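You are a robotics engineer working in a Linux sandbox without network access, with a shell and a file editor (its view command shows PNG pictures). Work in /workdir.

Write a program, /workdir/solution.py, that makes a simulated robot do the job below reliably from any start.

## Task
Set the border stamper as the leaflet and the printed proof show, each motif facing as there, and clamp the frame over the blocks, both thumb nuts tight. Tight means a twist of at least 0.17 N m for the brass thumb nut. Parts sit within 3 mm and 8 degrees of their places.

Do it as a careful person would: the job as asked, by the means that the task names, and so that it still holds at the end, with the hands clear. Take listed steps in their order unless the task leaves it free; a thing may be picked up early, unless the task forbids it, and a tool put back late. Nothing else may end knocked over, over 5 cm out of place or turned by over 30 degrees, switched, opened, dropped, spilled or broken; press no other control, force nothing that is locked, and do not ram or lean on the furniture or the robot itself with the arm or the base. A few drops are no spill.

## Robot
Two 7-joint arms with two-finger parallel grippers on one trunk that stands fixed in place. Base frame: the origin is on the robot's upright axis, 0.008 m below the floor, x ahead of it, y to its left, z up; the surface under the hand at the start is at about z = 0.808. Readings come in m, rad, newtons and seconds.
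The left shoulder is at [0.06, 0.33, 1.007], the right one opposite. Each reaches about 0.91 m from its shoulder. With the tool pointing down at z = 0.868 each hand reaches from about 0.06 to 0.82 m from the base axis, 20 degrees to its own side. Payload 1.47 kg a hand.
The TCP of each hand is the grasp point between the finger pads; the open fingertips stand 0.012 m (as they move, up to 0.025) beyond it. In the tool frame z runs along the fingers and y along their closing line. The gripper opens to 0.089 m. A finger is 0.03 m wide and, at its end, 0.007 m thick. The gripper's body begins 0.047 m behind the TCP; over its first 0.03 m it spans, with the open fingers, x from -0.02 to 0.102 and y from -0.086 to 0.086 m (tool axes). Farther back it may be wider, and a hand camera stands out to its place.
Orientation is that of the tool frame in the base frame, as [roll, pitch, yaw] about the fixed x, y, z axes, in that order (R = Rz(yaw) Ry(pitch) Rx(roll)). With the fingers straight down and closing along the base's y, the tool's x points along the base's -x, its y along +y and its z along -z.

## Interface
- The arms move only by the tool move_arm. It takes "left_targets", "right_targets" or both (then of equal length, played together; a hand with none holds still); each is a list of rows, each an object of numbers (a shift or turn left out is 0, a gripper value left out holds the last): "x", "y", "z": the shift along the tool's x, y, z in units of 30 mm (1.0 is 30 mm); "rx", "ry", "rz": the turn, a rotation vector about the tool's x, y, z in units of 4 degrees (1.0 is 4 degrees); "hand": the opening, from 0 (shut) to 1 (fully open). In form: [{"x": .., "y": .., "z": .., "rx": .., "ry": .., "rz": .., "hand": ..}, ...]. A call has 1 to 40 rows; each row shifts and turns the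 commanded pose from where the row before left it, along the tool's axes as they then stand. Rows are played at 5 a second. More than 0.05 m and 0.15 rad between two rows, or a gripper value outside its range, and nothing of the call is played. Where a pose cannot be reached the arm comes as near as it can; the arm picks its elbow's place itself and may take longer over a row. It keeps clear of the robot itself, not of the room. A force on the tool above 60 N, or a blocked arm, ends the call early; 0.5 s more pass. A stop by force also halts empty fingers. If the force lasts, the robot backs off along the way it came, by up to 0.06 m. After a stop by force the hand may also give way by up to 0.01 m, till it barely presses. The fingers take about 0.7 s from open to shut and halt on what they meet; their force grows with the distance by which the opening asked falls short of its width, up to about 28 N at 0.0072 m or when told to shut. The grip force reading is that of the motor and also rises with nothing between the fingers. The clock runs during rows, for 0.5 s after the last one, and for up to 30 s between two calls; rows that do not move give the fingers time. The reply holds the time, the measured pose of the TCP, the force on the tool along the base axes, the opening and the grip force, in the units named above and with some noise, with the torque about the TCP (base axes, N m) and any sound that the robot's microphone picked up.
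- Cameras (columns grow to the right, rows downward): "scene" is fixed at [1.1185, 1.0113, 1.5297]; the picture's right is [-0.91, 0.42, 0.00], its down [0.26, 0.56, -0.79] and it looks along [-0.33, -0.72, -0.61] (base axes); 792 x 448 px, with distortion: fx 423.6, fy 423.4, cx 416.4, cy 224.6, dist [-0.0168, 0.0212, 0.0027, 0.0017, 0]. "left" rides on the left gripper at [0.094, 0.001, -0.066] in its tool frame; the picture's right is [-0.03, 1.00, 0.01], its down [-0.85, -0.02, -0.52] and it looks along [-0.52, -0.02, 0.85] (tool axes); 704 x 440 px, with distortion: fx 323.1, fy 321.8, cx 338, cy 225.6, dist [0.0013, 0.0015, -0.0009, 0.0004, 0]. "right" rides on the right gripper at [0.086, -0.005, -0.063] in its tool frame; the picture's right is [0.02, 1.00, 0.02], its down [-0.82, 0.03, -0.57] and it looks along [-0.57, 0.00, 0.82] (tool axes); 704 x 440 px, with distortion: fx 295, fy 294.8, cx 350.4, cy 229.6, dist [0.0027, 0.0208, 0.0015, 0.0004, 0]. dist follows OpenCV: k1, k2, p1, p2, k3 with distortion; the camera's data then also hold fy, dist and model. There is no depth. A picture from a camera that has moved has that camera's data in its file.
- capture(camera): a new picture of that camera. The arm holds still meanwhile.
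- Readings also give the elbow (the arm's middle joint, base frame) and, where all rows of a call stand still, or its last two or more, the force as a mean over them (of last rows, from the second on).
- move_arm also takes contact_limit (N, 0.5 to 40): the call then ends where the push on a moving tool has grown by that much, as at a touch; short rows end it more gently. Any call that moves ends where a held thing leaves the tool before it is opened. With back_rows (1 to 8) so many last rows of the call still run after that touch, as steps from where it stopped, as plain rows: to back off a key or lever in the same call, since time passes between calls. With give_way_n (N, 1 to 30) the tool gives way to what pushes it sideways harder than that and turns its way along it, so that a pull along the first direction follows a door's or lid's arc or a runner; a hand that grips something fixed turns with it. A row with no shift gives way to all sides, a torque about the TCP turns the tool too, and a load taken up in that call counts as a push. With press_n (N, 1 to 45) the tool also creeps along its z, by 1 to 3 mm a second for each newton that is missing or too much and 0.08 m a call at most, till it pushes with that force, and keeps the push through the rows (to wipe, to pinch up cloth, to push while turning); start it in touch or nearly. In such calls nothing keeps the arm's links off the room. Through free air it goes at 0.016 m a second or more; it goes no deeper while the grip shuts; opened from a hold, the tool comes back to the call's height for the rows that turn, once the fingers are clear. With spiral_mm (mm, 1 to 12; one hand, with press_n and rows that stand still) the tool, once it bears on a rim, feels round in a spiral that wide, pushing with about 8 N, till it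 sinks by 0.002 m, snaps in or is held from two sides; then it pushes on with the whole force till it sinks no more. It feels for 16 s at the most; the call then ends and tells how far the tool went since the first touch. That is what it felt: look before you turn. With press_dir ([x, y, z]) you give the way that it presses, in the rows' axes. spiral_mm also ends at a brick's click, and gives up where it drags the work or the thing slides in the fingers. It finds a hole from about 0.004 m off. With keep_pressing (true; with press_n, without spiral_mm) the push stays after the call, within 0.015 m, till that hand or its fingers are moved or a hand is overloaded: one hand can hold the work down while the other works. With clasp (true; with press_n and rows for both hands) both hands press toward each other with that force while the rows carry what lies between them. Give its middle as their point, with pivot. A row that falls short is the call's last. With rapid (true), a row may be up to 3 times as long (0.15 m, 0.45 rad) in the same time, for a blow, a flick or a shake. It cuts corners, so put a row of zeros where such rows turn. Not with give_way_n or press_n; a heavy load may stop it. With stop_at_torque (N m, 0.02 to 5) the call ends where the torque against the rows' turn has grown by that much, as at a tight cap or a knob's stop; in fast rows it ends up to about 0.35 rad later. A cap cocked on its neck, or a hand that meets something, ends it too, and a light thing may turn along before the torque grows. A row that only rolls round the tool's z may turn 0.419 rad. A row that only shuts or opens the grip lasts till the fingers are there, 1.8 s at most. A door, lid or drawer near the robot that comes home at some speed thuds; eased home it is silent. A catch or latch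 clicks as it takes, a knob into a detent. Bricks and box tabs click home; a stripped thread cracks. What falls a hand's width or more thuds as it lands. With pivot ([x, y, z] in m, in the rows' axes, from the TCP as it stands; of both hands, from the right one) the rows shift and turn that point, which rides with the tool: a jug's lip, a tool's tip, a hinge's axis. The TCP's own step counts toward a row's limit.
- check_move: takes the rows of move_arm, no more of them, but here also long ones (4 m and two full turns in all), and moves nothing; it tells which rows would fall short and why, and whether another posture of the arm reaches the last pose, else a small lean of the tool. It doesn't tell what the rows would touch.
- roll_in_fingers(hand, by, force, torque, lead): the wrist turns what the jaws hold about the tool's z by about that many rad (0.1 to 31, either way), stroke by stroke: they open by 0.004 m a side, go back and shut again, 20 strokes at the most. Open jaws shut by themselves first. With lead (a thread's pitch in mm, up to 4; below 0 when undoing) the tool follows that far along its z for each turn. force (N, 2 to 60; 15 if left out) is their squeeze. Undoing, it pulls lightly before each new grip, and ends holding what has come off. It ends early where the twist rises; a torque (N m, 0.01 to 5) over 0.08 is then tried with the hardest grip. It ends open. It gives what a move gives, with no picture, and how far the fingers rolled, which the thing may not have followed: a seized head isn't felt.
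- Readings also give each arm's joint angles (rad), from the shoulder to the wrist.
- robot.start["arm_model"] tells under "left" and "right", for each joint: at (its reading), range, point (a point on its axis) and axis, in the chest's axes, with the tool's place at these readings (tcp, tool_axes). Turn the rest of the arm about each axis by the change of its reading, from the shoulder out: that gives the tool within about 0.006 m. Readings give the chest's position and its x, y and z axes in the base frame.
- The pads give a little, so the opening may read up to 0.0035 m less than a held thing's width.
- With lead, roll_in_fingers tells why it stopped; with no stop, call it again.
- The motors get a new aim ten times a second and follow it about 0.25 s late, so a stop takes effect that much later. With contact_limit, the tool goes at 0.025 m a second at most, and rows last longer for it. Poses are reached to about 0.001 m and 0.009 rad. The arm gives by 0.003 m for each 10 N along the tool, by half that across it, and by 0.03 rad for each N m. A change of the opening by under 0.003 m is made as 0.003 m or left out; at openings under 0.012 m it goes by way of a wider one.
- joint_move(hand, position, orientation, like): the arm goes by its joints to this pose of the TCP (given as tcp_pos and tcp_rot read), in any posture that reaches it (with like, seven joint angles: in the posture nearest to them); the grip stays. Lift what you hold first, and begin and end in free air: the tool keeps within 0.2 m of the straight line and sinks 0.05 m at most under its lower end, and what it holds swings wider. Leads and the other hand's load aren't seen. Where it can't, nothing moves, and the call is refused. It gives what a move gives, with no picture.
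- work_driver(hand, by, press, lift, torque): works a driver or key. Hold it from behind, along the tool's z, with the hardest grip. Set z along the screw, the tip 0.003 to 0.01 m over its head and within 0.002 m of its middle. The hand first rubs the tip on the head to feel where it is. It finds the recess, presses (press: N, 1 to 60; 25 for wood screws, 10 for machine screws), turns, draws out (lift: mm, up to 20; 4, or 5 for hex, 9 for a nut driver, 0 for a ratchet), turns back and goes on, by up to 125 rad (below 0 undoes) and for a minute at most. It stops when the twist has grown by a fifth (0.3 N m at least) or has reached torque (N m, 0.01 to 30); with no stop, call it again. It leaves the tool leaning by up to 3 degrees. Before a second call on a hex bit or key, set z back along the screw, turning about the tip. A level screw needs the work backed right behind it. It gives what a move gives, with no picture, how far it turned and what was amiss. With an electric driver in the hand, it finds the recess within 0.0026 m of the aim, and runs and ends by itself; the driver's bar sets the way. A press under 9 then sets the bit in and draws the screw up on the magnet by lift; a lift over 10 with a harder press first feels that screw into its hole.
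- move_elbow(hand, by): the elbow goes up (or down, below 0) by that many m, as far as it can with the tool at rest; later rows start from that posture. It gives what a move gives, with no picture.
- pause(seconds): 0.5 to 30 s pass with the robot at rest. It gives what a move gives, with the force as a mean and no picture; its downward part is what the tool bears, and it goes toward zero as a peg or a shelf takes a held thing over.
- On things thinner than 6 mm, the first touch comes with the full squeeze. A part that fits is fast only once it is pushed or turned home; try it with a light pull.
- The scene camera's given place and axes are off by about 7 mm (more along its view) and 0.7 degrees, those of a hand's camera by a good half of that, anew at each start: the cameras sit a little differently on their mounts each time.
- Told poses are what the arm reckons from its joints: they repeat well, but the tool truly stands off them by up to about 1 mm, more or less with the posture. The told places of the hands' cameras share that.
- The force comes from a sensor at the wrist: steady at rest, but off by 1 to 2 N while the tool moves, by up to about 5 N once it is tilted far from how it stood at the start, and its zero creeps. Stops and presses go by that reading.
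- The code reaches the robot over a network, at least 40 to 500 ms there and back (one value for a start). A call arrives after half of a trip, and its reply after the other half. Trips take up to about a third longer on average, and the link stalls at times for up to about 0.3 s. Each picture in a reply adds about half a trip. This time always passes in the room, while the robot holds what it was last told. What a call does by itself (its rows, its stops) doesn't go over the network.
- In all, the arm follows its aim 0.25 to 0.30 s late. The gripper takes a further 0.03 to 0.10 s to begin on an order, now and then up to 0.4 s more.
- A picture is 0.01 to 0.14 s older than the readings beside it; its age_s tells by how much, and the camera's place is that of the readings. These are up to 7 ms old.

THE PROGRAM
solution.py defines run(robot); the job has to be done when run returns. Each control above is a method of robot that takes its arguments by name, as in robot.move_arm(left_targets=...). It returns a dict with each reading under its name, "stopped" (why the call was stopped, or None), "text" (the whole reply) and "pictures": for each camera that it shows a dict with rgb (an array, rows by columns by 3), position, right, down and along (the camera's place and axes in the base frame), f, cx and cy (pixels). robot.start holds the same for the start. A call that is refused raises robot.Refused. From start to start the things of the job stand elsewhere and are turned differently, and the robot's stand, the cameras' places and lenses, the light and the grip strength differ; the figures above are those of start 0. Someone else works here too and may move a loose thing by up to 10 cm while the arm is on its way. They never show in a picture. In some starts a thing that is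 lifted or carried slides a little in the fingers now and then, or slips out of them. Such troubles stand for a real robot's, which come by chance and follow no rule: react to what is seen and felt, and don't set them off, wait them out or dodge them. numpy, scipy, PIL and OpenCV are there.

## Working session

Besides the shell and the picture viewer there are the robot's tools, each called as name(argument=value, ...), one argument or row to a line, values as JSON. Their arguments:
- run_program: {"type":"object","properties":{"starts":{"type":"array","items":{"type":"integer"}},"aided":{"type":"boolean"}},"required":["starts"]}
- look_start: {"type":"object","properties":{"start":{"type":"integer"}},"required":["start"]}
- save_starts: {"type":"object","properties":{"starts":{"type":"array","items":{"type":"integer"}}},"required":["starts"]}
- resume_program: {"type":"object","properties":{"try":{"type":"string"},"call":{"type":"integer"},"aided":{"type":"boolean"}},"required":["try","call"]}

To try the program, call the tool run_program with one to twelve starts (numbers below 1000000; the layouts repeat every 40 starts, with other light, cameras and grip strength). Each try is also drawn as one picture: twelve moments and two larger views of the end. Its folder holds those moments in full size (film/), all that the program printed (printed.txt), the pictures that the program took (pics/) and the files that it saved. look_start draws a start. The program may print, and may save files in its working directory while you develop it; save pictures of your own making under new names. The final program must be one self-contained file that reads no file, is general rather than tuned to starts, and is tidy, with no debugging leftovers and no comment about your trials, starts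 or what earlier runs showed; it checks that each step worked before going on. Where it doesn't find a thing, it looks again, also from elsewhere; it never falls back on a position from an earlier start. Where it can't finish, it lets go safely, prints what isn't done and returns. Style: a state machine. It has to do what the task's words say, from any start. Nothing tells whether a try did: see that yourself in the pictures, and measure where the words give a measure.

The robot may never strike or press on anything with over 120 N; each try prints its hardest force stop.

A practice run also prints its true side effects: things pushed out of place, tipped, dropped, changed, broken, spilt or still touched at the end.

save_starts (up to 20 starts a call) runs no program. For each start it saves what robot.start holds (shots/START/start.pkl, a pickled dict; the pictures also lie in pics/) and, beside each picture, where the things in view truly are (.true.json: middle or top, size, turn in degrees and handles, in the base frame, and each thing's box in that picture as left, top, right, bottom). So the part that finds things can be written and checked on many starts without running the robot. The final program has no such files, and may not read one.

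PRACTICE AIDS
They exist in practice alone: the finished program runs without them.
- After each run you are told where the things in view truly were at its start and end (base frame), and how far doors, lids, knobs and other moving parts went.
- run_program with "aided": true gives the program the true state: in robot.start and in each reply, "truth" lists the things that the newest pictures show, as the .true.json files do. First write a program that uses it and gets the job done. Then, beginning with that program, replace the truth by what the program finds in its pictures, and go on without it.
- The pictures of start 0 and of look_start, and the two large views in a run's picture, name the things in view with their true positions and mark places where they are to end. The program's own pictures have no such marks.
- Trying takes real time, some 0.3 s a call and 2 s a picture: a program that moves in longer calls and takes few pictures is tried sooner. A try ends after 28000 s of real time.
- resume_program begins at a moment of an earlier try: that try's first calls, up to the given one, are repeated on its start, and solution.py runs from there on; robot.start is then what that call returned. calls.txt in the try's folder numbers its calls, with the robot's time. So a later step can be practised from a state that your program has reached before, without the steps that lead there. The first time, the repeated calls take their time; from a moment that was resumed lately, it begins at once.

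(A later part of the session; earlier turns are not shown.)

```bash
cd /workdir && wc -l src/* && cat src/10_base.py src/20_shapes.py
```

```text
  174 src/10_base.py
  184 src/20_shapes.py
  174 src/30_view.py
  229 src/40_find.py
  248 src/50_hand.py
   96 src/60_bench.py
  265 src/70_plan.py
  372 src/80_work.py
  249 src/90_job.py
 1991 total
"""Sets the border stamper after its printed proof and clamps it with frame and thumb nuts.

Lengths are in metres and angles in radians; a pose is a 4 x 4 matrix in the base frame.
The file runs from geometry over seeing, moving and planning to the state machine, Job.
"""
import collections
import contextlib
import enum
import functools
import itertools
from dataclasses import dataclass

import cv2
import numpy as np
from scipy import ndimage
from scipy.spatial import cKDTree
from scipy.spatial.transform import Rotation

MM = 0.001
DEG = np.pi / 180
X, Y, Z = np.eye(3)


# ---------------------------------------------------------------- geometry

def unit(v):
    return v / np.maximum(np.linalg.norm(v, axis=-1, keepdims=True), 1e-12)


def dot(a, b):
    return (a * b).sum(-1)


def wrap(angle):
    return (angle + np.pi) % (2 * np.pi) - np.pi


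def shift(x=0.0, y=0.0, z=0.0):
    pose = np.eye(4)
    pose[:3, 3] = x, y, z
    return pose


def turn(vector):
    pose = np.eye(4)
    pose[:3, :3] = cv2.Rodrigues(np.array(vector, float))[0]
    return pose


def flat_pose(position, yaw):
    return shift(*position) @ turn(Z * yaw)


def inv(pose):
    return np.linalg.inv(pose)


def apply(pose, points):
    """Points through one pose, or through each pose of a stack."""
    moved = np.asarray(points) @ np.swapaxes(pose[..., :3, :3], -1, -2)
    return moved + (pose[:3, 3] if pose.ndim == 2 else pose[..., None, :3, 3])


def place_of(pose):
    return pose[..., :3, 3]


def yaw_of(pose):
    return np.arctan2(pose[..., 1, 0], pose[..., 0, 0])


def tilt_of(pose):
    return np.arccos(np.clip(pose[..., 2, 2], -1, 1))


def turn_of(pose):
    return Rotation.from_matrix(pose[:3, :3]).as_rotvec()


def gap(a, b):
    """Distance and angle between two poses."""
    step = inv(a) @ b
    return np.linalg.norm(place_of(step)), np.linalg.norm(turn_of(step))


def swing(a, b):
    """Rotation vector of the shortest turn from direction a to direction b."""
    axis = np.cross(a, b)
    if np.linalg.norm(axis) < 1e-9:
        return np.zeros(3) if a @ b > 0 else np.pi * unit(np.cross(a, np.roll(a, 1) + X))
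    return unit(axis) * np.arctan2(np.linalg.norm(axis), a @ b)


def lifted(pose, by):
    return shift(z=by) @ pose


def at_height(pose, z):
    return shift(z=z - pose[2, 3]) @ pose


def levelled(pose):
    return flat_pose(place_of(pose), yaw_of(pose))


def grid(*axes):
    return np.stack(np.meshgrid(*axes, indexing="ij"), -1).reshape(-1, len(axes))


def blocked(points, rays, normals, offsets):
    """Which of the segments from the points along the rays pass through a convex solid."""
    rate = rays @ normals.T + 1e-12
    reach = (offsets - 0.2 * MM - points @ normals.T) / rate
    return np.where(rate < 0, reach, 0).max(-1) < np.where(rate > 0, reach, 1).min(-1)


@dataclass
class Box:
    """A box between two corners, given in the axes of a pose."""
    pose: np.ndarray
    low: np.ndarray
    high: np.ndarray

    @classmethod
    def slab(cls, length, width, bottom, top, x=0.0, y=0.0):
        return cls(np.eye(4), np.array([x - length / 2, y - width / 2, bottom]),
                   np.array([x + length / 2, y + width / 2, top]))

    def at(self, pose):
        return Box(pose @ self.pose, self.low, self.high)

    def centre(self):
        return apply(self.pose, (self.low + self.high) / 2)

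    def corners(self):
        return apply(self.pose, grid(*zip(self.low, self.high)))

    def distance(self, points, axes=3):
        """Signed distance of points; with two axes, that from the box's outline."""
        local = apply(inv(self.pose), points)
        out = np.maximum(self.low - local, local - self.high)[..., :axes]
        return np.linalg.norm(np.maximum(out, 0), axis=-1) + np.minimum(out.max(-1), 0)

    def hides(self, points, eye):
        points, eye = apply(inv(self.pose), points), apply(inv(self.pose), eye)
        return blocked(points, eye - points, np.r_[np.eye(3), -np.eye(3)], np.r_[self.high, -self.low])


def clearance(ours, theirs):
    """The least gap between two lists of boxes, along their separating axes; below 0 where they overlap."""
    (centres, axes, halves), (others, other_axes, other_halves) = (
        map(np.array, zip(*[(box.centre, box.pose[:3, :3].T, (box.high - box.low) / 2) for box in boxes]))
        for boxes in (ours, theirs))
    a, b = np.broadcast_arrays(axes[:, None], other_axes[None])
    crossed = np.cross(a[:, :, :, None], b[:, :, None]).reshape(*a.shape[:2], 9, 3)
    ways = np.swapaxes(np.concatenate([a, b, unit(crossed)], 2), 2, 3)
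    apart = abs((others[None] - centres[:, None])[:, :, None] @ ways)
    spans = halves[:, None, None] @ abs(a @ ways) + other_halves[None, :, None] @ abs(b @ ways)
    return (apart - spans).max(-1).min()


def placed(boxes, pose):
    return [box.at(pose) for box in boxes]


class Setback(Exception):
    """A step did not work out; the job looks at the table anew and goes on from there."""


class Stuck(Exception):
    """The job cannot be finished."""


# ---------------------------------------------------------------- the things of the job

def circle(radius, x=0.0, y=0.0, count=24):
    angles = np.linspace(0, 2 * np.pi, count, endpoint=False)
    return np.c_[np.cos(angles), np.sin(angles)] * radius / np.cos(np.pi / count) + (x, y)


def rectangle(length, width, x=0.0, y=0.0):
    return np.array([(1, 1), (-1, 1), (-1, -1), (1, -1)]) * (length / 2, width / 2) + (x, y)


def raised(outline, z):
    return np.c_[outline, np.full(len(outline), z)]


class Shape:
    """The edges by which a thing is seen, and the solids that it is made of."""
    SIGHTS = unit(grid(*[np.arange(-6.0, 7)] * 3))

    def __init__(self, kind, spacing, middle=0.0):
        self.kind, self.spacing, self.middle = kind, spacing, Z * middle
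        self.points, self.ways, self.bulges = np.zeros((3, 0, 3))
        self.solids, self.boxes = [], []

    def line(self, path, bulge=(0, 0, 0)):
        """An edge; with a bulge, a line that shows only as the side of a round body."""
        steps = np.diff(path, axis=0)
        ends = np.cumsum(np.linalg.norm(steps, axis=1))
        count = max(int(round(ends[-1] / self.spacing)), 1)
        along = (np.arange(count) + 0.5) * ends[-1] / count
        leg = np.searchsorted(ends, along)
        ways = unit(steps)[leg]
        self.points = np.r_[self.points, np.asarray(path)[leg + 1] - ways * (ends[leg] - along)[:, None]]
        self.ways = np.r_[self.ways, ways]
        self.bulges = np.r_[self.bulges, np.tile(bulge, (count, 1))]
        return self

    def rim(self, outline, z):
        ring = raised(np.r_[outline, outline[:1]], z)
        for path in zip(ring, ring[1:]) if len(outline) == 4 else [ring]:
            self.line(path)
        return self

    def solid(self, outline, bottom, top):
        normals = np.cross(unit(raised(np.roll(outline, -1, 0) - outline, 0)), Z)
        self.solids.append((np.r_[normals, [Z, -Z]], np.r_[dot(normals, raised(outline, 0)), top, -bottom]))
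        self.boxes.append(Box(np.eye(4), np.r_[outline.min(0), bottom], np.r_[outline.max(0), top]))
        return self

    def surround(self, outer, inner, bottom, top):
        """Four solids that fill the space between two rectangles."""
        (x, y), (length, width) = np.add(outer, inner) / 4, np.subtract(outer, inner) / 2
        for side in (-1, 1):
            self.solid(rectangle(outer[0], width, y=side * y), bottom, top)
            self.solid(rectangle(length, outer[1], x=side * x), bottom, top)
        return self

    def walls(self, outline, bottom, top):
        for corner in outline:
            bulge = np.r_[unit(corner - outline.mean(0)), 0] * (len(outline) > 4)
            self.line([np.r_[corner, bottom], np.r_[corner, top]], bulge)
        return self.rim(outline, bottom).rim(outline, top)

    def prism(self, outline, bottom, top):
        return self.walls(outline, bottom, top).solid(outline, bottom, top)

    def _sight_table(self):
        seen = abs(self.SIGHTS @ self.ways.T) < 0.95
        seen &= abs(unit(self.SIGHTS * (1, 1, 0)) @ self.bulges.T) < 0.131
        for solid in self.solids:
            seen &= ~np.array([blocked(self.points, sight, *solid) for sight in self.SIGHTS])
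        return seen

    def shown(self, rays):
        """Which edge samples the thing itself leaves in sight along the rays."""
        index = (np.rint(unit(rays) * 6).astype(int) + 6) @ (169, 13, 1)
        return self._sight_table[index, np.arange(len(self.points))]


BED_LENGTH, BED_WIDTH, BED_TOP = 350 * MM, 56 * MM, 15 * MM
POCKETS, POCKET_FLOOR = np.arange(-4, 5) * 30 * MM, 10.5 * MM
STUDS, STUD_TOP = (-158 * MM, 158 * MM), 35 * MM
FLANGE, FLANGE_TOP, BODY, BODY_TOP, BLOCK_TOP = 26 * MM, 5 * MM, 20 * MM, 20.5 * MM, 23 * MM
FRAME_LENGTH, FRAME_WIDTH, FRAME_TOP, WINDOW = 346 * MM, 42 * MM, 8 * MM, (265 * MM, 23 * MM)
NUT, COLLAR_TOP, NUT_TOP = 25 * MM, 5 * MM, 14.5 * MM
BOARD_TOP, REST_TOP = 8 * MM, 16 * MM
PROOF_LENGTH, PROOF_WIDTH = 350 * MM, 105 * MM
CUP_TOP = 95 * MM


def motif_outlines():
    t = np.linspace(0, 2 * np.pi, 72, endpoint=False)
    heart = np.c_[16 * np.sin(t) ** 3, 13 * np.cos(t) - 5 * np.cos(2 * t) - 2 * np.cos(3 * t) - np.cos(4 * t) + 2.5]
    off = (t + np.pi / 4) % (np.pi / 2) - np.pi / 4
    petals = 5.3 * np.cos(off) + np.sqrt(3.9 ** 2 - (5.3 * np.sin(off)) ** 2)
    half_leaf = np.array([(8.8, 0.1), (0.4, 5), (-1.9, 5.7), (-3.9, 4.7), (-4.8, 2.8), (-4.3, 1), (-9, 1)])
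    return {"heart": heart * (0.54, 0.57) * MM,
            "flower": np.c_[np.cos(t), np.sin(t)] * petals[:, None] * MM,
            "leaf": np.r_[half_leaf, half_leaf[::-1] * (1, -1)] * MM,
            "diamond": np.array([(5.1, 0), (0, 9.2), (-5.1, 0), (0, -9.2)]) * MM}


def block_shape(kind):
    shape = Shape(kind, 2.5 * MM, 11 * MM).prism(rectangle(FLANGE, FLANGE), 0, FLANGE_TOP)
    return shape.prism(rectangle(BODY, BODY), FLANGE_TOP, BODY_TOP).rim(MOTIFS[kind], BLOCK_TOP)


def nut_shape():
    shape = Shape("nut", 2 * MM, 9 * MM).prism(circle(7 * MM), 0, COLLAR_TOP).prism(circle(NUT / 2), COLLAR_TOP, NUT_TOP)
    return shape.rim(circle(3.5 * MM), NUT_TOP).rim(circle(3.5 * MM), 0)


def bed_shape():
    shape = Shape("bed", 6 * MM, BED_TOP).walls(rectangle(BED_LENGTH, BED_WIDTH), 2 * MM, BED_TOP)
    shape.solid(rectangle(BED_LENGTH, BED_WIDTH), 2 * MM, POCKET_FLOOR)
    for x in POCKETS:
        shape.rim(rectangle(28 * MM, 28 * MM, x), BED_TOP)
    for x in STUDS:
        shape.prism(circle(3 * MM, x), BED_TOP, STUD_TOP - 2 * MM)
    return shape.surround((BED_LENGTH, BED_WIDTH), (268 * MM, 28 * MM), 2 * MM, BED_TOP)


def frame_shape():
    shape = Shape("frame", 5 * MM, FRAME_TOP).walls(rectangle(FRAME_LENGTH, FRAME_WIDTH), 0, FRAME_TOP)
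    shape.walls(rectangle(*WINDOW), 0, FRAME_TOP)
    for x in STUDS:
        shape.rim(circle(3.5 * MM, x), FRAME_TOP)
    return shape.surround((FRAME_LENGTH, FRAME_WIDTH), WINDOW, 0, FRAME_TOP)


MOTIFS = motif_outlines()
SHAPES = {shape.kind: shape for shape in [*map(block_shape, MOTIFS), nut_shape(), bed_shape(), frame_shape()]}
SYMMETRY = {"heart": 1, "leaf": 1, "diamond": 2, "flower": 4, "frame": 2, "nut": 12}
HUES = {"heart": (-60, 22), "diamond": (22, 75), "leaf": (75, 180), "flower": (180, 280)}
FAINT_FIT, LEAST_FIT, GOOD_FIT = 0.33, 0.46, 0.6
UPRIGHT = 7 * DEG


def like_poses(kind, pose):
    """The poses in which a thing of that kind looks the same."""
    return [pose @ turn(Z * 2 * np.pi * k / SYMMETRY[kind]) for k in range(SYMMETRY[kind])]


@dataclass(eq=False)
class Thing:
    kind: str
    pose: np.ndarray
    fit: float = 1.0

    @property
    def shape(self):
        return SHAPES[self.kind]

    @property
    def middle(self):
        return apply(self.pose, self.shape.middle)

    @property
    def points(self):
        return apply(self.pose, self.shape.points)

    @property
    def boxes(self):
        return placed(self.shape.boxes, self.pose)


class Stamper:
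    """The bed and the parts that are mounted on it, as one shape."""
    kind, middle = "bed", SHAPES["bed"].middle

    def __init__(self, parts):
        self.things = [Thing("bed", np.eye(4)), *parts]
        self.boxes = [box for thing in self.things for box in thing.boxes]
        self.points = np.concatenate([thing.points for thing in self.things])
        self.ways = np.concatenate([thing.shape.ways @ thing.pose[:3, :3].T for thing in self.things])

    def shown(self, rays):
        shares = np.split(rays, np.cumsum([len(thing.points) for thing in self.things]), -2)
        seen = np.concatenate([thing.shape.shown(own @ thing.pose[:3, :3]) for thing, own in zip(self.things, shares)], -1)
        eye = self.points[0] + rays.reshape(-1, 3)[0]
        return seen & ~np.any([box.hides(self.points, eye) for box in self.boxes], 0)
```

```bash
cd /workdir && cat src/80_work.py
```

```text
# ---------------------------------------------------------------- skills

WIDE, MEDIUM, CLOSE = 0.85 * MM, 0.75 * MM, 0.55 * MM    # what a pixel spans in a view of a region, the bed, a part
FRAME_SEAT = POCKET_FLOOR + FLANGE_TOP
NUT_PERCH, NUT_SEAT = STUD_TOP - 5 * MM, FRAME_SEAT + FRAME_TOP
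NUT_PITCH, NUT_TORQUE = 1 * MM, 0.26
NUT_RUN = 2 * np.pi * (NUT_PERCH - NUT_SEAT) / NUT_PITCH
HAUL_PACE = 1.7 * MM    # any faster, and the jerks of its rubber feet work the bed out of the fingers
PECKS = [np.array([np.cos(2.4 * k), 0.55 * np.sin(2.4 * k)]) * k ** 0.6 * 0.6 * MM for k in range(28)]


class Worker:
    """Looks, takes, carries, fits, hauls and screws, with one hand at a time."""

    def __init__(self, hands, bench):
        self.hands, self.hand, self.bench = hands, hands[0], bench
        self.planner = Planner(bench, hands)

    def travel(self, hand, goal, opening=None):
        if hand is not self.hand:
            self.travel(self.hand, self.hand.rest)
            self.hand = hand
        if hand.twisted and not hand.load:
            hand.follow(hand.path(self.planner.route(hand, hand.ready), 0.04))
            hand.untwist()
        hand.move(*self.planner.route(hand, goal, opening), pace=0.025 if hand.load else 0.04, opening=opening)

    def rise(self):
        """Goes straight up, clear of the things on the table."""
        hand = self.hand
        by = np.clip(self.bench.home[2, 3] + 0.11 - hand.pose[2, 3], 0, HOVER)
        hand.move(lifted(hand.pose, by / 2), hand.arm.drawn_in(lifted(hand.pose, by)), pace=0.015)

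    def look_round(self, target, fineness=WIDE, count=3):
        """Views of a point from different sides."""
        views = []
        for _ in range(count):
            outlook = self.planner.outlook(target, fineness, self.hand, views)
            if outlook:
                self.travel(*outlook, OPEN)
                views.append(self.hand.look())
        return views

    def note_parts(self, views, centre, size):
        """Replaces what is known of the loose parts in a square by what the views show."""
        bench = self.bench
        square = flat_pose((*centre[:2], bench.home[2, 3]), yaw_of(bench.home))
        found = find_parts(views, square, size, bench.level, bench.stamper_boxes() + (bench.frame.boxes if bench.frame else []))
        bench.loose = found + [
            part for part in bench.loose
            if not (abs(apply(inv(square), part.middle)).max() < size / 2 and views_of(part.middle, views))
            and all(np.linalg.norm(part.middle - other.middle) > 18 * MM for other in found)]

    def scan(self, centre, fineness):
        self.note_parts(self.look_round(centre, fineness), centre, 0.3 if fineness == WIDE else 0.08)

    def measure_bed(self, views, spread):
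        """Corrects the bed's pose by views of it and of all that is mounted on it; tells whether they show it."""
        bench, hand = self.bench, self.hand
        hiders = bench.lying_boxes() + (placed(hand.load.boxes, hand.pose) if hand.load else [])
        bed = locate(bench.stamper, bench.bed.pose, views, spread, hiders)
        if bed.fit > FAINT_FIT:
            bench.bed = bed
        return bed is bench.bed

    def find_again(self, shape, near):
        """The stamper or the frame, wherever it has come to lie round a point."""
        for x, y in ((0, 0), (0.12, -0.05), (-0.12, -0.05)):
            centre = flat_pose((*near[:2], self.bench.home[2, 3]), yaw_of(self.bench.home)) @ shift(x, y)
            views = self.look_round(place_of(centre))
            for top in (24 * MM, 8 * MM, 45 * MM)[:3 * bool(views)]:
                thing = find_long(shape, views, lifted(centre, top), 0.6, 0.55, leeway(4, 5, 2, 1))
                if thing.fit > LEAST_FIT:
                    return thing
        raise Setback(f"the {shape.kind} is not in sight")

    def refind_bed(self):
        """Measures the bed anew, and searches for it unless it lies flat near where it was."""
        bench = self.bench
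        views = self.look_round(bench.bed.middle)
        bench.bed.pose = self.planner.resting_bed(bench.bed.pose)
        self.measure_bed(views, leeway(6, 0, 0, 2))
        pocket_apart = [self.planner.resting_bed(bench.bed.pose @ shift(x)) for x in POCKETS[2:-2]]
        bed = best(fitted(bench.stamper, pose, views, leeway(2, 0, 0, 0.5), bench.lying_boxes()) for pose in pocket_apart)
        bench.bed = bed if bed.fit > GOOD_FIT else best([bed, self.find_again(bench.stamper, bed.middle)])

    def measure_stowed_frame(self):
        """Finds just where the frame lies on its rests; once it is in the hand, its ends are out of sight."""
        frame = self.bench.frame
        resting = at_height(levelled(frame.pose), self.bench.home[2, 3] + REST_TOP)
        self.bench.frame = locate(frame.shape, resting, self.look_round(frame.middle), leeway(3, 0, 0, 1))
        if self.bench.frame.fit < LEAST_FIT:
            raise Setback("the frame is not on its rests")

    def inspect(self, keys):
        """Checks from several sides that mounted parts sit in their places; those that do not count as loose again."""
        bench = self.bench
        middle = np.mean([bench.on_bed(key).middle for key in keys], 0)
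        views = self.look_round(middle, CLOSE if keys[0] in STUDS else MEDIUM)
        self.measure_bed(views, leeway(2, 0, 0, 0.5))
        amiss = []
        for key in keys:
            seat, part = bench.on_bed(key).pose, bench.mounted.pop(key)
            hiders = bench.stamper_boxes()
            seen = locate(part.shape, seat, views, leeway(1, 3, 1, 0.3) if key == "frame" else leeway(1.5, 2, 3, 3), hiders)
            if sits(seen, seat):
                settled = at_height(seat, seen.pose[2, 3]) if key in STUDS else refine(part.shape, seat, views, leeway(1, 0, 0, 2), hiders)
                bench.mounted[key] = Thing(part.kind, inv(bench.bed.pose) @ settled)
            else:
                amiss.append(part.kind)
                bench.remember(seen)
        if amiss:
            raise Setback(f"not in place: {', '.join(amiss)}")

    def confirm(self, thing, view):
        """Corrects a thing's pose by a last look from above, as it may have been moved."""
        hiders = self.bench.hiders(thing.middle, thing)
        if thing.kind == "frame":
            seen = locate(thing.shape, thing.pose, [view], leeway(1.5, 0, 0, 0.5) * (0, 1, 1, 1, 1, 1), hiders)
        else:
            alike = ("diamond", "nut") if thing.kind in ("diamond", "nut") else (thing.kind,)
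            spread = leeway(4, 0, 0, 8) if self.bench.stands(thing) else leeway(2, 2, 3, 3)
            seen = best(locate(SHAPES[kind], thing.pose, [view], spread, hiders) for kind in alike)
        if seen.fit < LEAST_FIT or seen.kind != thing.kind:
            raise Setback(f"the {thing.kind} is not where it was")
        if thing.kind == "nut":
            seen.pose = seen.pose @ turn(Z * turn_of(inv(seen.pose) @ thing.pose)[2])
        thing.pose, thing.fit = seen.pose, seen.fit

    def take(self, thing, plan):
        """Picks a thing up as the plan says, which is asked again after the last look; gives the transfer."""
        transfer = plan()
        for looked in (False, True):
            if not transfer:
                raise Setback(f"there is no way to take the {thing.kind}")
            hand, opening = transfer.hand, transfer.grasp.width + SPARE
            above = lifted(thing.pose @ transfer.grasp.pose, HOVER)
            if not looked or hand is not self.hand or gap(hand.pose, above)[1] > 0.2:
                self.travel(hand, above, opening)
            if not looked:
                self.confirm(thing, hand.look())
                transfer = plan()
        self.close_on(thing, transfer.grasp)
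        self.bench.forget(thing)
        self.rise()
        return transfer

    def take_one(self, things, plan):
        """Picks up that one of the things for which the plan is best."""
        def effort(thing):
            transfer = plan(thing)
            return transfer.cost + 2 * (not transfer.final) + 3 * (thing.fit < GOOD_FIT) if transfer else np.inf

        thing = min(things, key=effort)
        if thing.kind != "frame" and (thing.fit < GOOD_FIT or not self.bench.stands(thing)):
            self.scan(thing.middle, CLOSE)
            there = [part for part in self.bench.loose
                     if part.kind == thing.kind and np.linalg.norm(part.middle - thing.middle) < 22 * MM]
            if not there:
                raise Setback(f"the {thing.kind} is not where it was")
            thing = there[0]
        return self.take(thing, lambda: plan(thing))

    def put_aside(self, parts, shunned):
        """Moves one of the parts to a free spot outside the shunned boxes."""
        def plan(part):
            return self.planner.transfer(part, self.planner.rests(part, shunned), self.hand, shunned=shunned)

        self.put_down(self.take_one(parts, plan).pose)

    def fetch(self, kind, seat):
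        """Takes a part for a seat on the bed and gives the seat as the part will take it.

        It gives None if it had to move a part first, to clear the bed or for a better grasp.
        """
        bench = self.bench
        over_bed = [Box.slab(BED_LENGTH, BED_WIDTH - 10 * MM, BED_TOP, 0.1).at(bench.bed.pose)]
        strays = [part for part in bench.loose if clearance(part.boxes, over_bed) < 0]
        if strays:
            self.put_aside(strays, over_bed)
            return None
        things = [thing for thing in [*bench.loose, bench.frame] if thing and thing.kind == kind]
        if not things:
            raise Setback(f"a {kind} is missing")
        goals = [(bench.bed.pose @ pose, 0) for pose in like_poses(kind, seat)]
        transfer = self.take_one(things, lambda thing: self.planner.transfer(thing, goals, self.hand, mounting=True))
        if transfer.final:
            return inv(bench.bed.pose) @ transfer.pose
        self.put_down(transfer.pose)
        return None

    def close_on(self, thing, grasp):
        """Lowers the open fingers round a thing and grips it."""
        hand, tool = self.hand, thing.pose @ grasp.pose
        back = unit(Z - tool[2, 1] * tool[:3, 1])
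        hand.move(shift(*back * 20 * MM) @ tool, pace=0.015, opening=grasp.width + SPARE)
        hand.settle(shift(*back * 20 * MM) @ tool, 0.7 * MM)
        if hand.feel(tool, force=5, pace=0.004) and gap(hand.pose, tool)[0] > 3.5 * MM:
            raise Setback(f"the fingers met something on their way to the {thing.kind}")
        hand.grip(0)
        if not -4 * MM < hand.opening - grasp.width < 2 * MM:
            raise Setback(f"the fingers did not get hold of the {thing.kind}")
        hand.load = Thing(thing.kind, centred(inv(hand.pose) @ thing.pose, grasp.pose))

    def measure_load(self, view):
        """Finds how the load sits in the fingers, in which it may have slid or swung."""
        hand, shape = self.hand, self.hand.load.shape
        closing, expected = hand.load.pose[1, :3] ** 2, hand.pose @ hand.load.pose
        firm = search(shape, expected, [view], leeway(1.5))
        firm = fitted(shape, firm, [view], leeway(1, 0, 0, 0.3))
        slid = search(shape, expected, [view], np.r_[(1 - closing) * 4 * MM, closing * 8 * DEG])
        slid = fitted(shape, slid, [view], leeway(1.5, 1.5, 0.3, 0.3) + np.r_[0, 0, 0, closing * 5 * DEG])
        seen = slid if slid.fit > firm.fit + 0.06 else firm
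        if seen.fit < FAINT_FIT:
            raise Setback(f"the {shape.kind} does not sit in the fingers as it should")
        hand.load.pose = inv(hand.pose) @ seen.pose

    def let_go(self, spare=SPARE):
        hand = self.hand
        hand.load = None
        hand.grip(hand.opening + spare)
        self.rise()

    def free_hand(self, at_once=False):
        """Sets down what the hand may hold, at a free place or at once where it is, and gets clear of it."""
        hand = self.hand
        hand.call("pause", seconds=1)
        if hand.holds and hand.load.kind != "bed" and not at_once:
            with contextlib.suppress(Setback):
                self.rise()
                self.put_down(self.planner.unloading(hand))
                return
        if hand.holds:
            hand.feel(at_height(hand.pose, self.bench.home[2, 3]), force=10 if hand.load.kind == "bed" else 3)
        self.let_go()

    def put_down(self, pose):
        """Carries the load to a pose, sets it down by touch and lets go."""
        hand, load = self.hand, self.hand.load
        tool = pose @ inv(load.pose)
        self.travel(hand, lifted(tool, HOVER))
        hand.move(lifted(tool, 30 * MM), pace=0.015)
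        hand.feel(lifted(tool, -12 * MM))
        hand.check_hold()
        if hand.pose[2, 3] - tool[2, 3] > 12 * MM:
            raise Setback(f"something lies where the {load.kind} was to go")
        thing = Thing(load.kind, hand.pose @ load.pose)
        if thing.kind != "frame" and tilt_of(pose) < 30 * DEG:
            upright = turn(swing(thing.pose[:3, 2], Z)) @ thing.pose
            thing = Thing(load.kind, flat_pose((*thing.middle[:2], self.bench.level(thing.middle)), yaw_of(upright)),
                          float(tilt_of(pose) < UPRIGHT))
        self.bench.remember(thing)
        self.let_go()

    def mount(self, key, seat):
        """Fits the load into a seat on the bed and lets go."""
        hand, kind = self.hand, self.hand.load.kind
        for _ in range(3):
            seated = self.aim(seat)
            if self.press_in(seated) if kind in MOTIFS else self.slip_on(seated, STUD_TOP - seat[2, 3]):
                self.bench.mounted[key] = Thing(kind, seat)
                self.let_go()
                return
            hand.move(lifted(hand.pose, 20 * MM), pace=0.005)
        raise Setback(f"the {kind} did not go into its place")

    def aim(self, seat):
        """Holds the load over a seat on the bed and sees both in one picture; gives the tool's pose at the seat."""
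        hand, bench = self.hand, self.bench
        self.travel(hand, bench.bed.pose @ at_height(seat, STUD_TOP + 14 * MM) @ inv(hand.load.pose))
        view = hand.look()
        hand.check_hold()
        self.measure_load(view)
        if not self.measure_bed([view], leeway(2.5, 0, 0, 0.7)):
            raise Setback("the bed is not where it was")
        return bench.bed.pose @ seat @ inv(hand.load.pose)

    def press_in(self, seated):
        """Lowers a block by touch, and feels for the pocket if it lands on the rim; tells whether it is in."""
        hand = self.hand
        hand.feel(at_height(seated, hand.pose[2, 3]), lifted(seated, 10 * MM))
        hand.feel(lifted(seated, 8 * MM), lifted(seated, -3 * MM), force=2.2, pace=0.0012)
        if MM < hand.pose[2, 3] - seated[2, 3] < 9 * MM:
            hand.feel_round()
        hand.check_hold()
        return hand.pose[2, 3] - seated[2, 3] < 2 * MM

    def slip_on(self, seated, depth):
        """Lowers the load onto the studs by touch, ever farther round the aim; tells whether it sank by that depth.

        The arm strays a little on each way down, and by much the same each time; the next try allows for that.
        """
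        hand, stray = self.hand, np.zeros(6)
        along = unit(seated[:3, 0] * (1, 1, 0))
        for x, y in PECKS:
            aimed = shift(*x * along + y * np.cross(Z, along)) @ seated
            tool = nudged(aimed, -stray, np.zeros(3))[0]
            clear = lifted(tool, depth + 3 * MM)
            hand.feel(at_height(hand.pose, clear[2, 3]), clear, lifted(tool, -3 * MM), force=2.2, pace=0.0012)
            hand.check_hold()
            if hand.pose[2, 3] - seated[2, 3] < depth - 1.8 * MM:
                hand.feel(at_height(hand.pose, seated[2, 3] - 3 * MM), force=6, pace=0.0015)
                if hand.pose[2, 3] - seated[2, 3] < 2.4 * MM:
                    return True
            off = inv(at_height(aimed, hand.pose[2, 3])) @ hand.pose
            stray += 0.6 * np.r_[place_of(off), turn_of(off)]
        return False

    def haul(self, goal):
        """Slides the bed to a pose by its near end, and sees where it has come to lie."""
        bench = self.bench
        poses = self.planner.haul(bench.bed.pose, goal)
        cost, hand, grasp = self.planner.hauler(poses)
        if not np.isfinite(cost):
            raise Stuck("no hand can slide the bed")
        self.travel(hand, lifted(bench.bed.pose @ grasp.pose, HOVER), grasp.width + SPARE)
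        if not self.measure_bed([hand.look()], leeway(1.5, 0, 0, 0.3)):
            raise Setback("the bed is not where it was")
        self.close_on(bench.bed, grasp)
        poses = self.planner.haul(bench.bed.pose, goal)
        stopped = hand.follow(hand.path(poses[1:] @ inv(hand.load.pose), HAUL_PACE), contact_limit=25)
        bench.bed.pose = hand.pose @ hand.load.pose
        hand.check_hold()
        if stopped:
            raise Setback(f"the bed did not slide: {stopped}")
        self.let_go()
        self.refind_bed()
        if not np.less(gap(bench.bed.pose, poses[-1]), (12 * MM, 3 * DEG)).all():
            raise Setback("the bed has not come to lie where it should")

    def grip_nut(self, stud):
        """Grips the nut on a stud from straight above, with the wrist wound back."""
        hold = grasp(NUT, COLLAR_TOP + 1.5 * MM, 0, 0)
        spot = place_of(self.bench.on_bed(stud).pose @ hold.pose)
        hand = max(self.hands, key=lambda one: one.arm.ease(one.arm.plumb(spot)) + 0.3 * (one is self.hand))
        tool = hand.arm.plumb(spot) @ turn(-Z * 1.7)
        self.travel(hand, lifted(tool, 30 * MM), NUT + SPARE)
        self.close_on(Thing("nut", tool @ inv(hold.pose)), hold)
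        hand.load = None

    def screw(self, stud):
        """Starts the nut on its thread under a light push, runs it down, and checks that it is tight on the frame."""
        self.grip_nut(stud)
        self.hand.rows([{"rz": 3.0}] * 16, press_n=4, stop_at_torque=NUT_TORQUE / 2)
        rolled, tight = self.hand.roll(2 * NUT_RUN, NUT_PITCH, torque=NUT_TORQUE)
        self.let_go(4 * MM)
        self.bench.mounted[stud].pose[2, 3] = NUT_SEAT if tight else NUT_PERCH
        self.refind_bed()
        self.inspect([stud])
        if not tight:
            raise Setback("the nut has not come tight")
        if rolled < 0.7 * NUT_RUN and self.bench.mounted[stud].pose[2, 3] > NUT_SEAT + 2.5 * MM:
            self.grip_nut(stud)
            self.hand.roll(-rolled - np.pi, -NUT_PITCH, force=30)
            raise Setback("the nut has jammed on its thread")


def centred(pose, grasp):
    """The pose in the tool's axes that a thing takes as the jaws square and centre it."""
    point = apply(pose, place_of(grasp))
    return shift(*point * (1, 0, 1)) @ turn(swing((pose @ grasp)[:3, 1], Y)) @ shift(*-point) @ pose


def sits(part, seat):
    """Whether a part, as seen, is in a seat; a nut may be at any height on its stud."""
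    x, y, z = apply(inv(seat), part.middle) - part.shape.middle
    if part.kind == "nut":
        return part.fit > FAINT_FIT and np.hypot(x, y) < 4 * MM and tilt_of(part.pose) < 15 * DEG
    turned = min(gap(part.pose, pose)[1] for pose in like_poses(part.kind, seat))
    return part.fit > FAINT_FIT and max(abs(x), abs(y), z) < 2.6 * MM and turned < (2 if part.kind == "frame" else 7) * DEG
```

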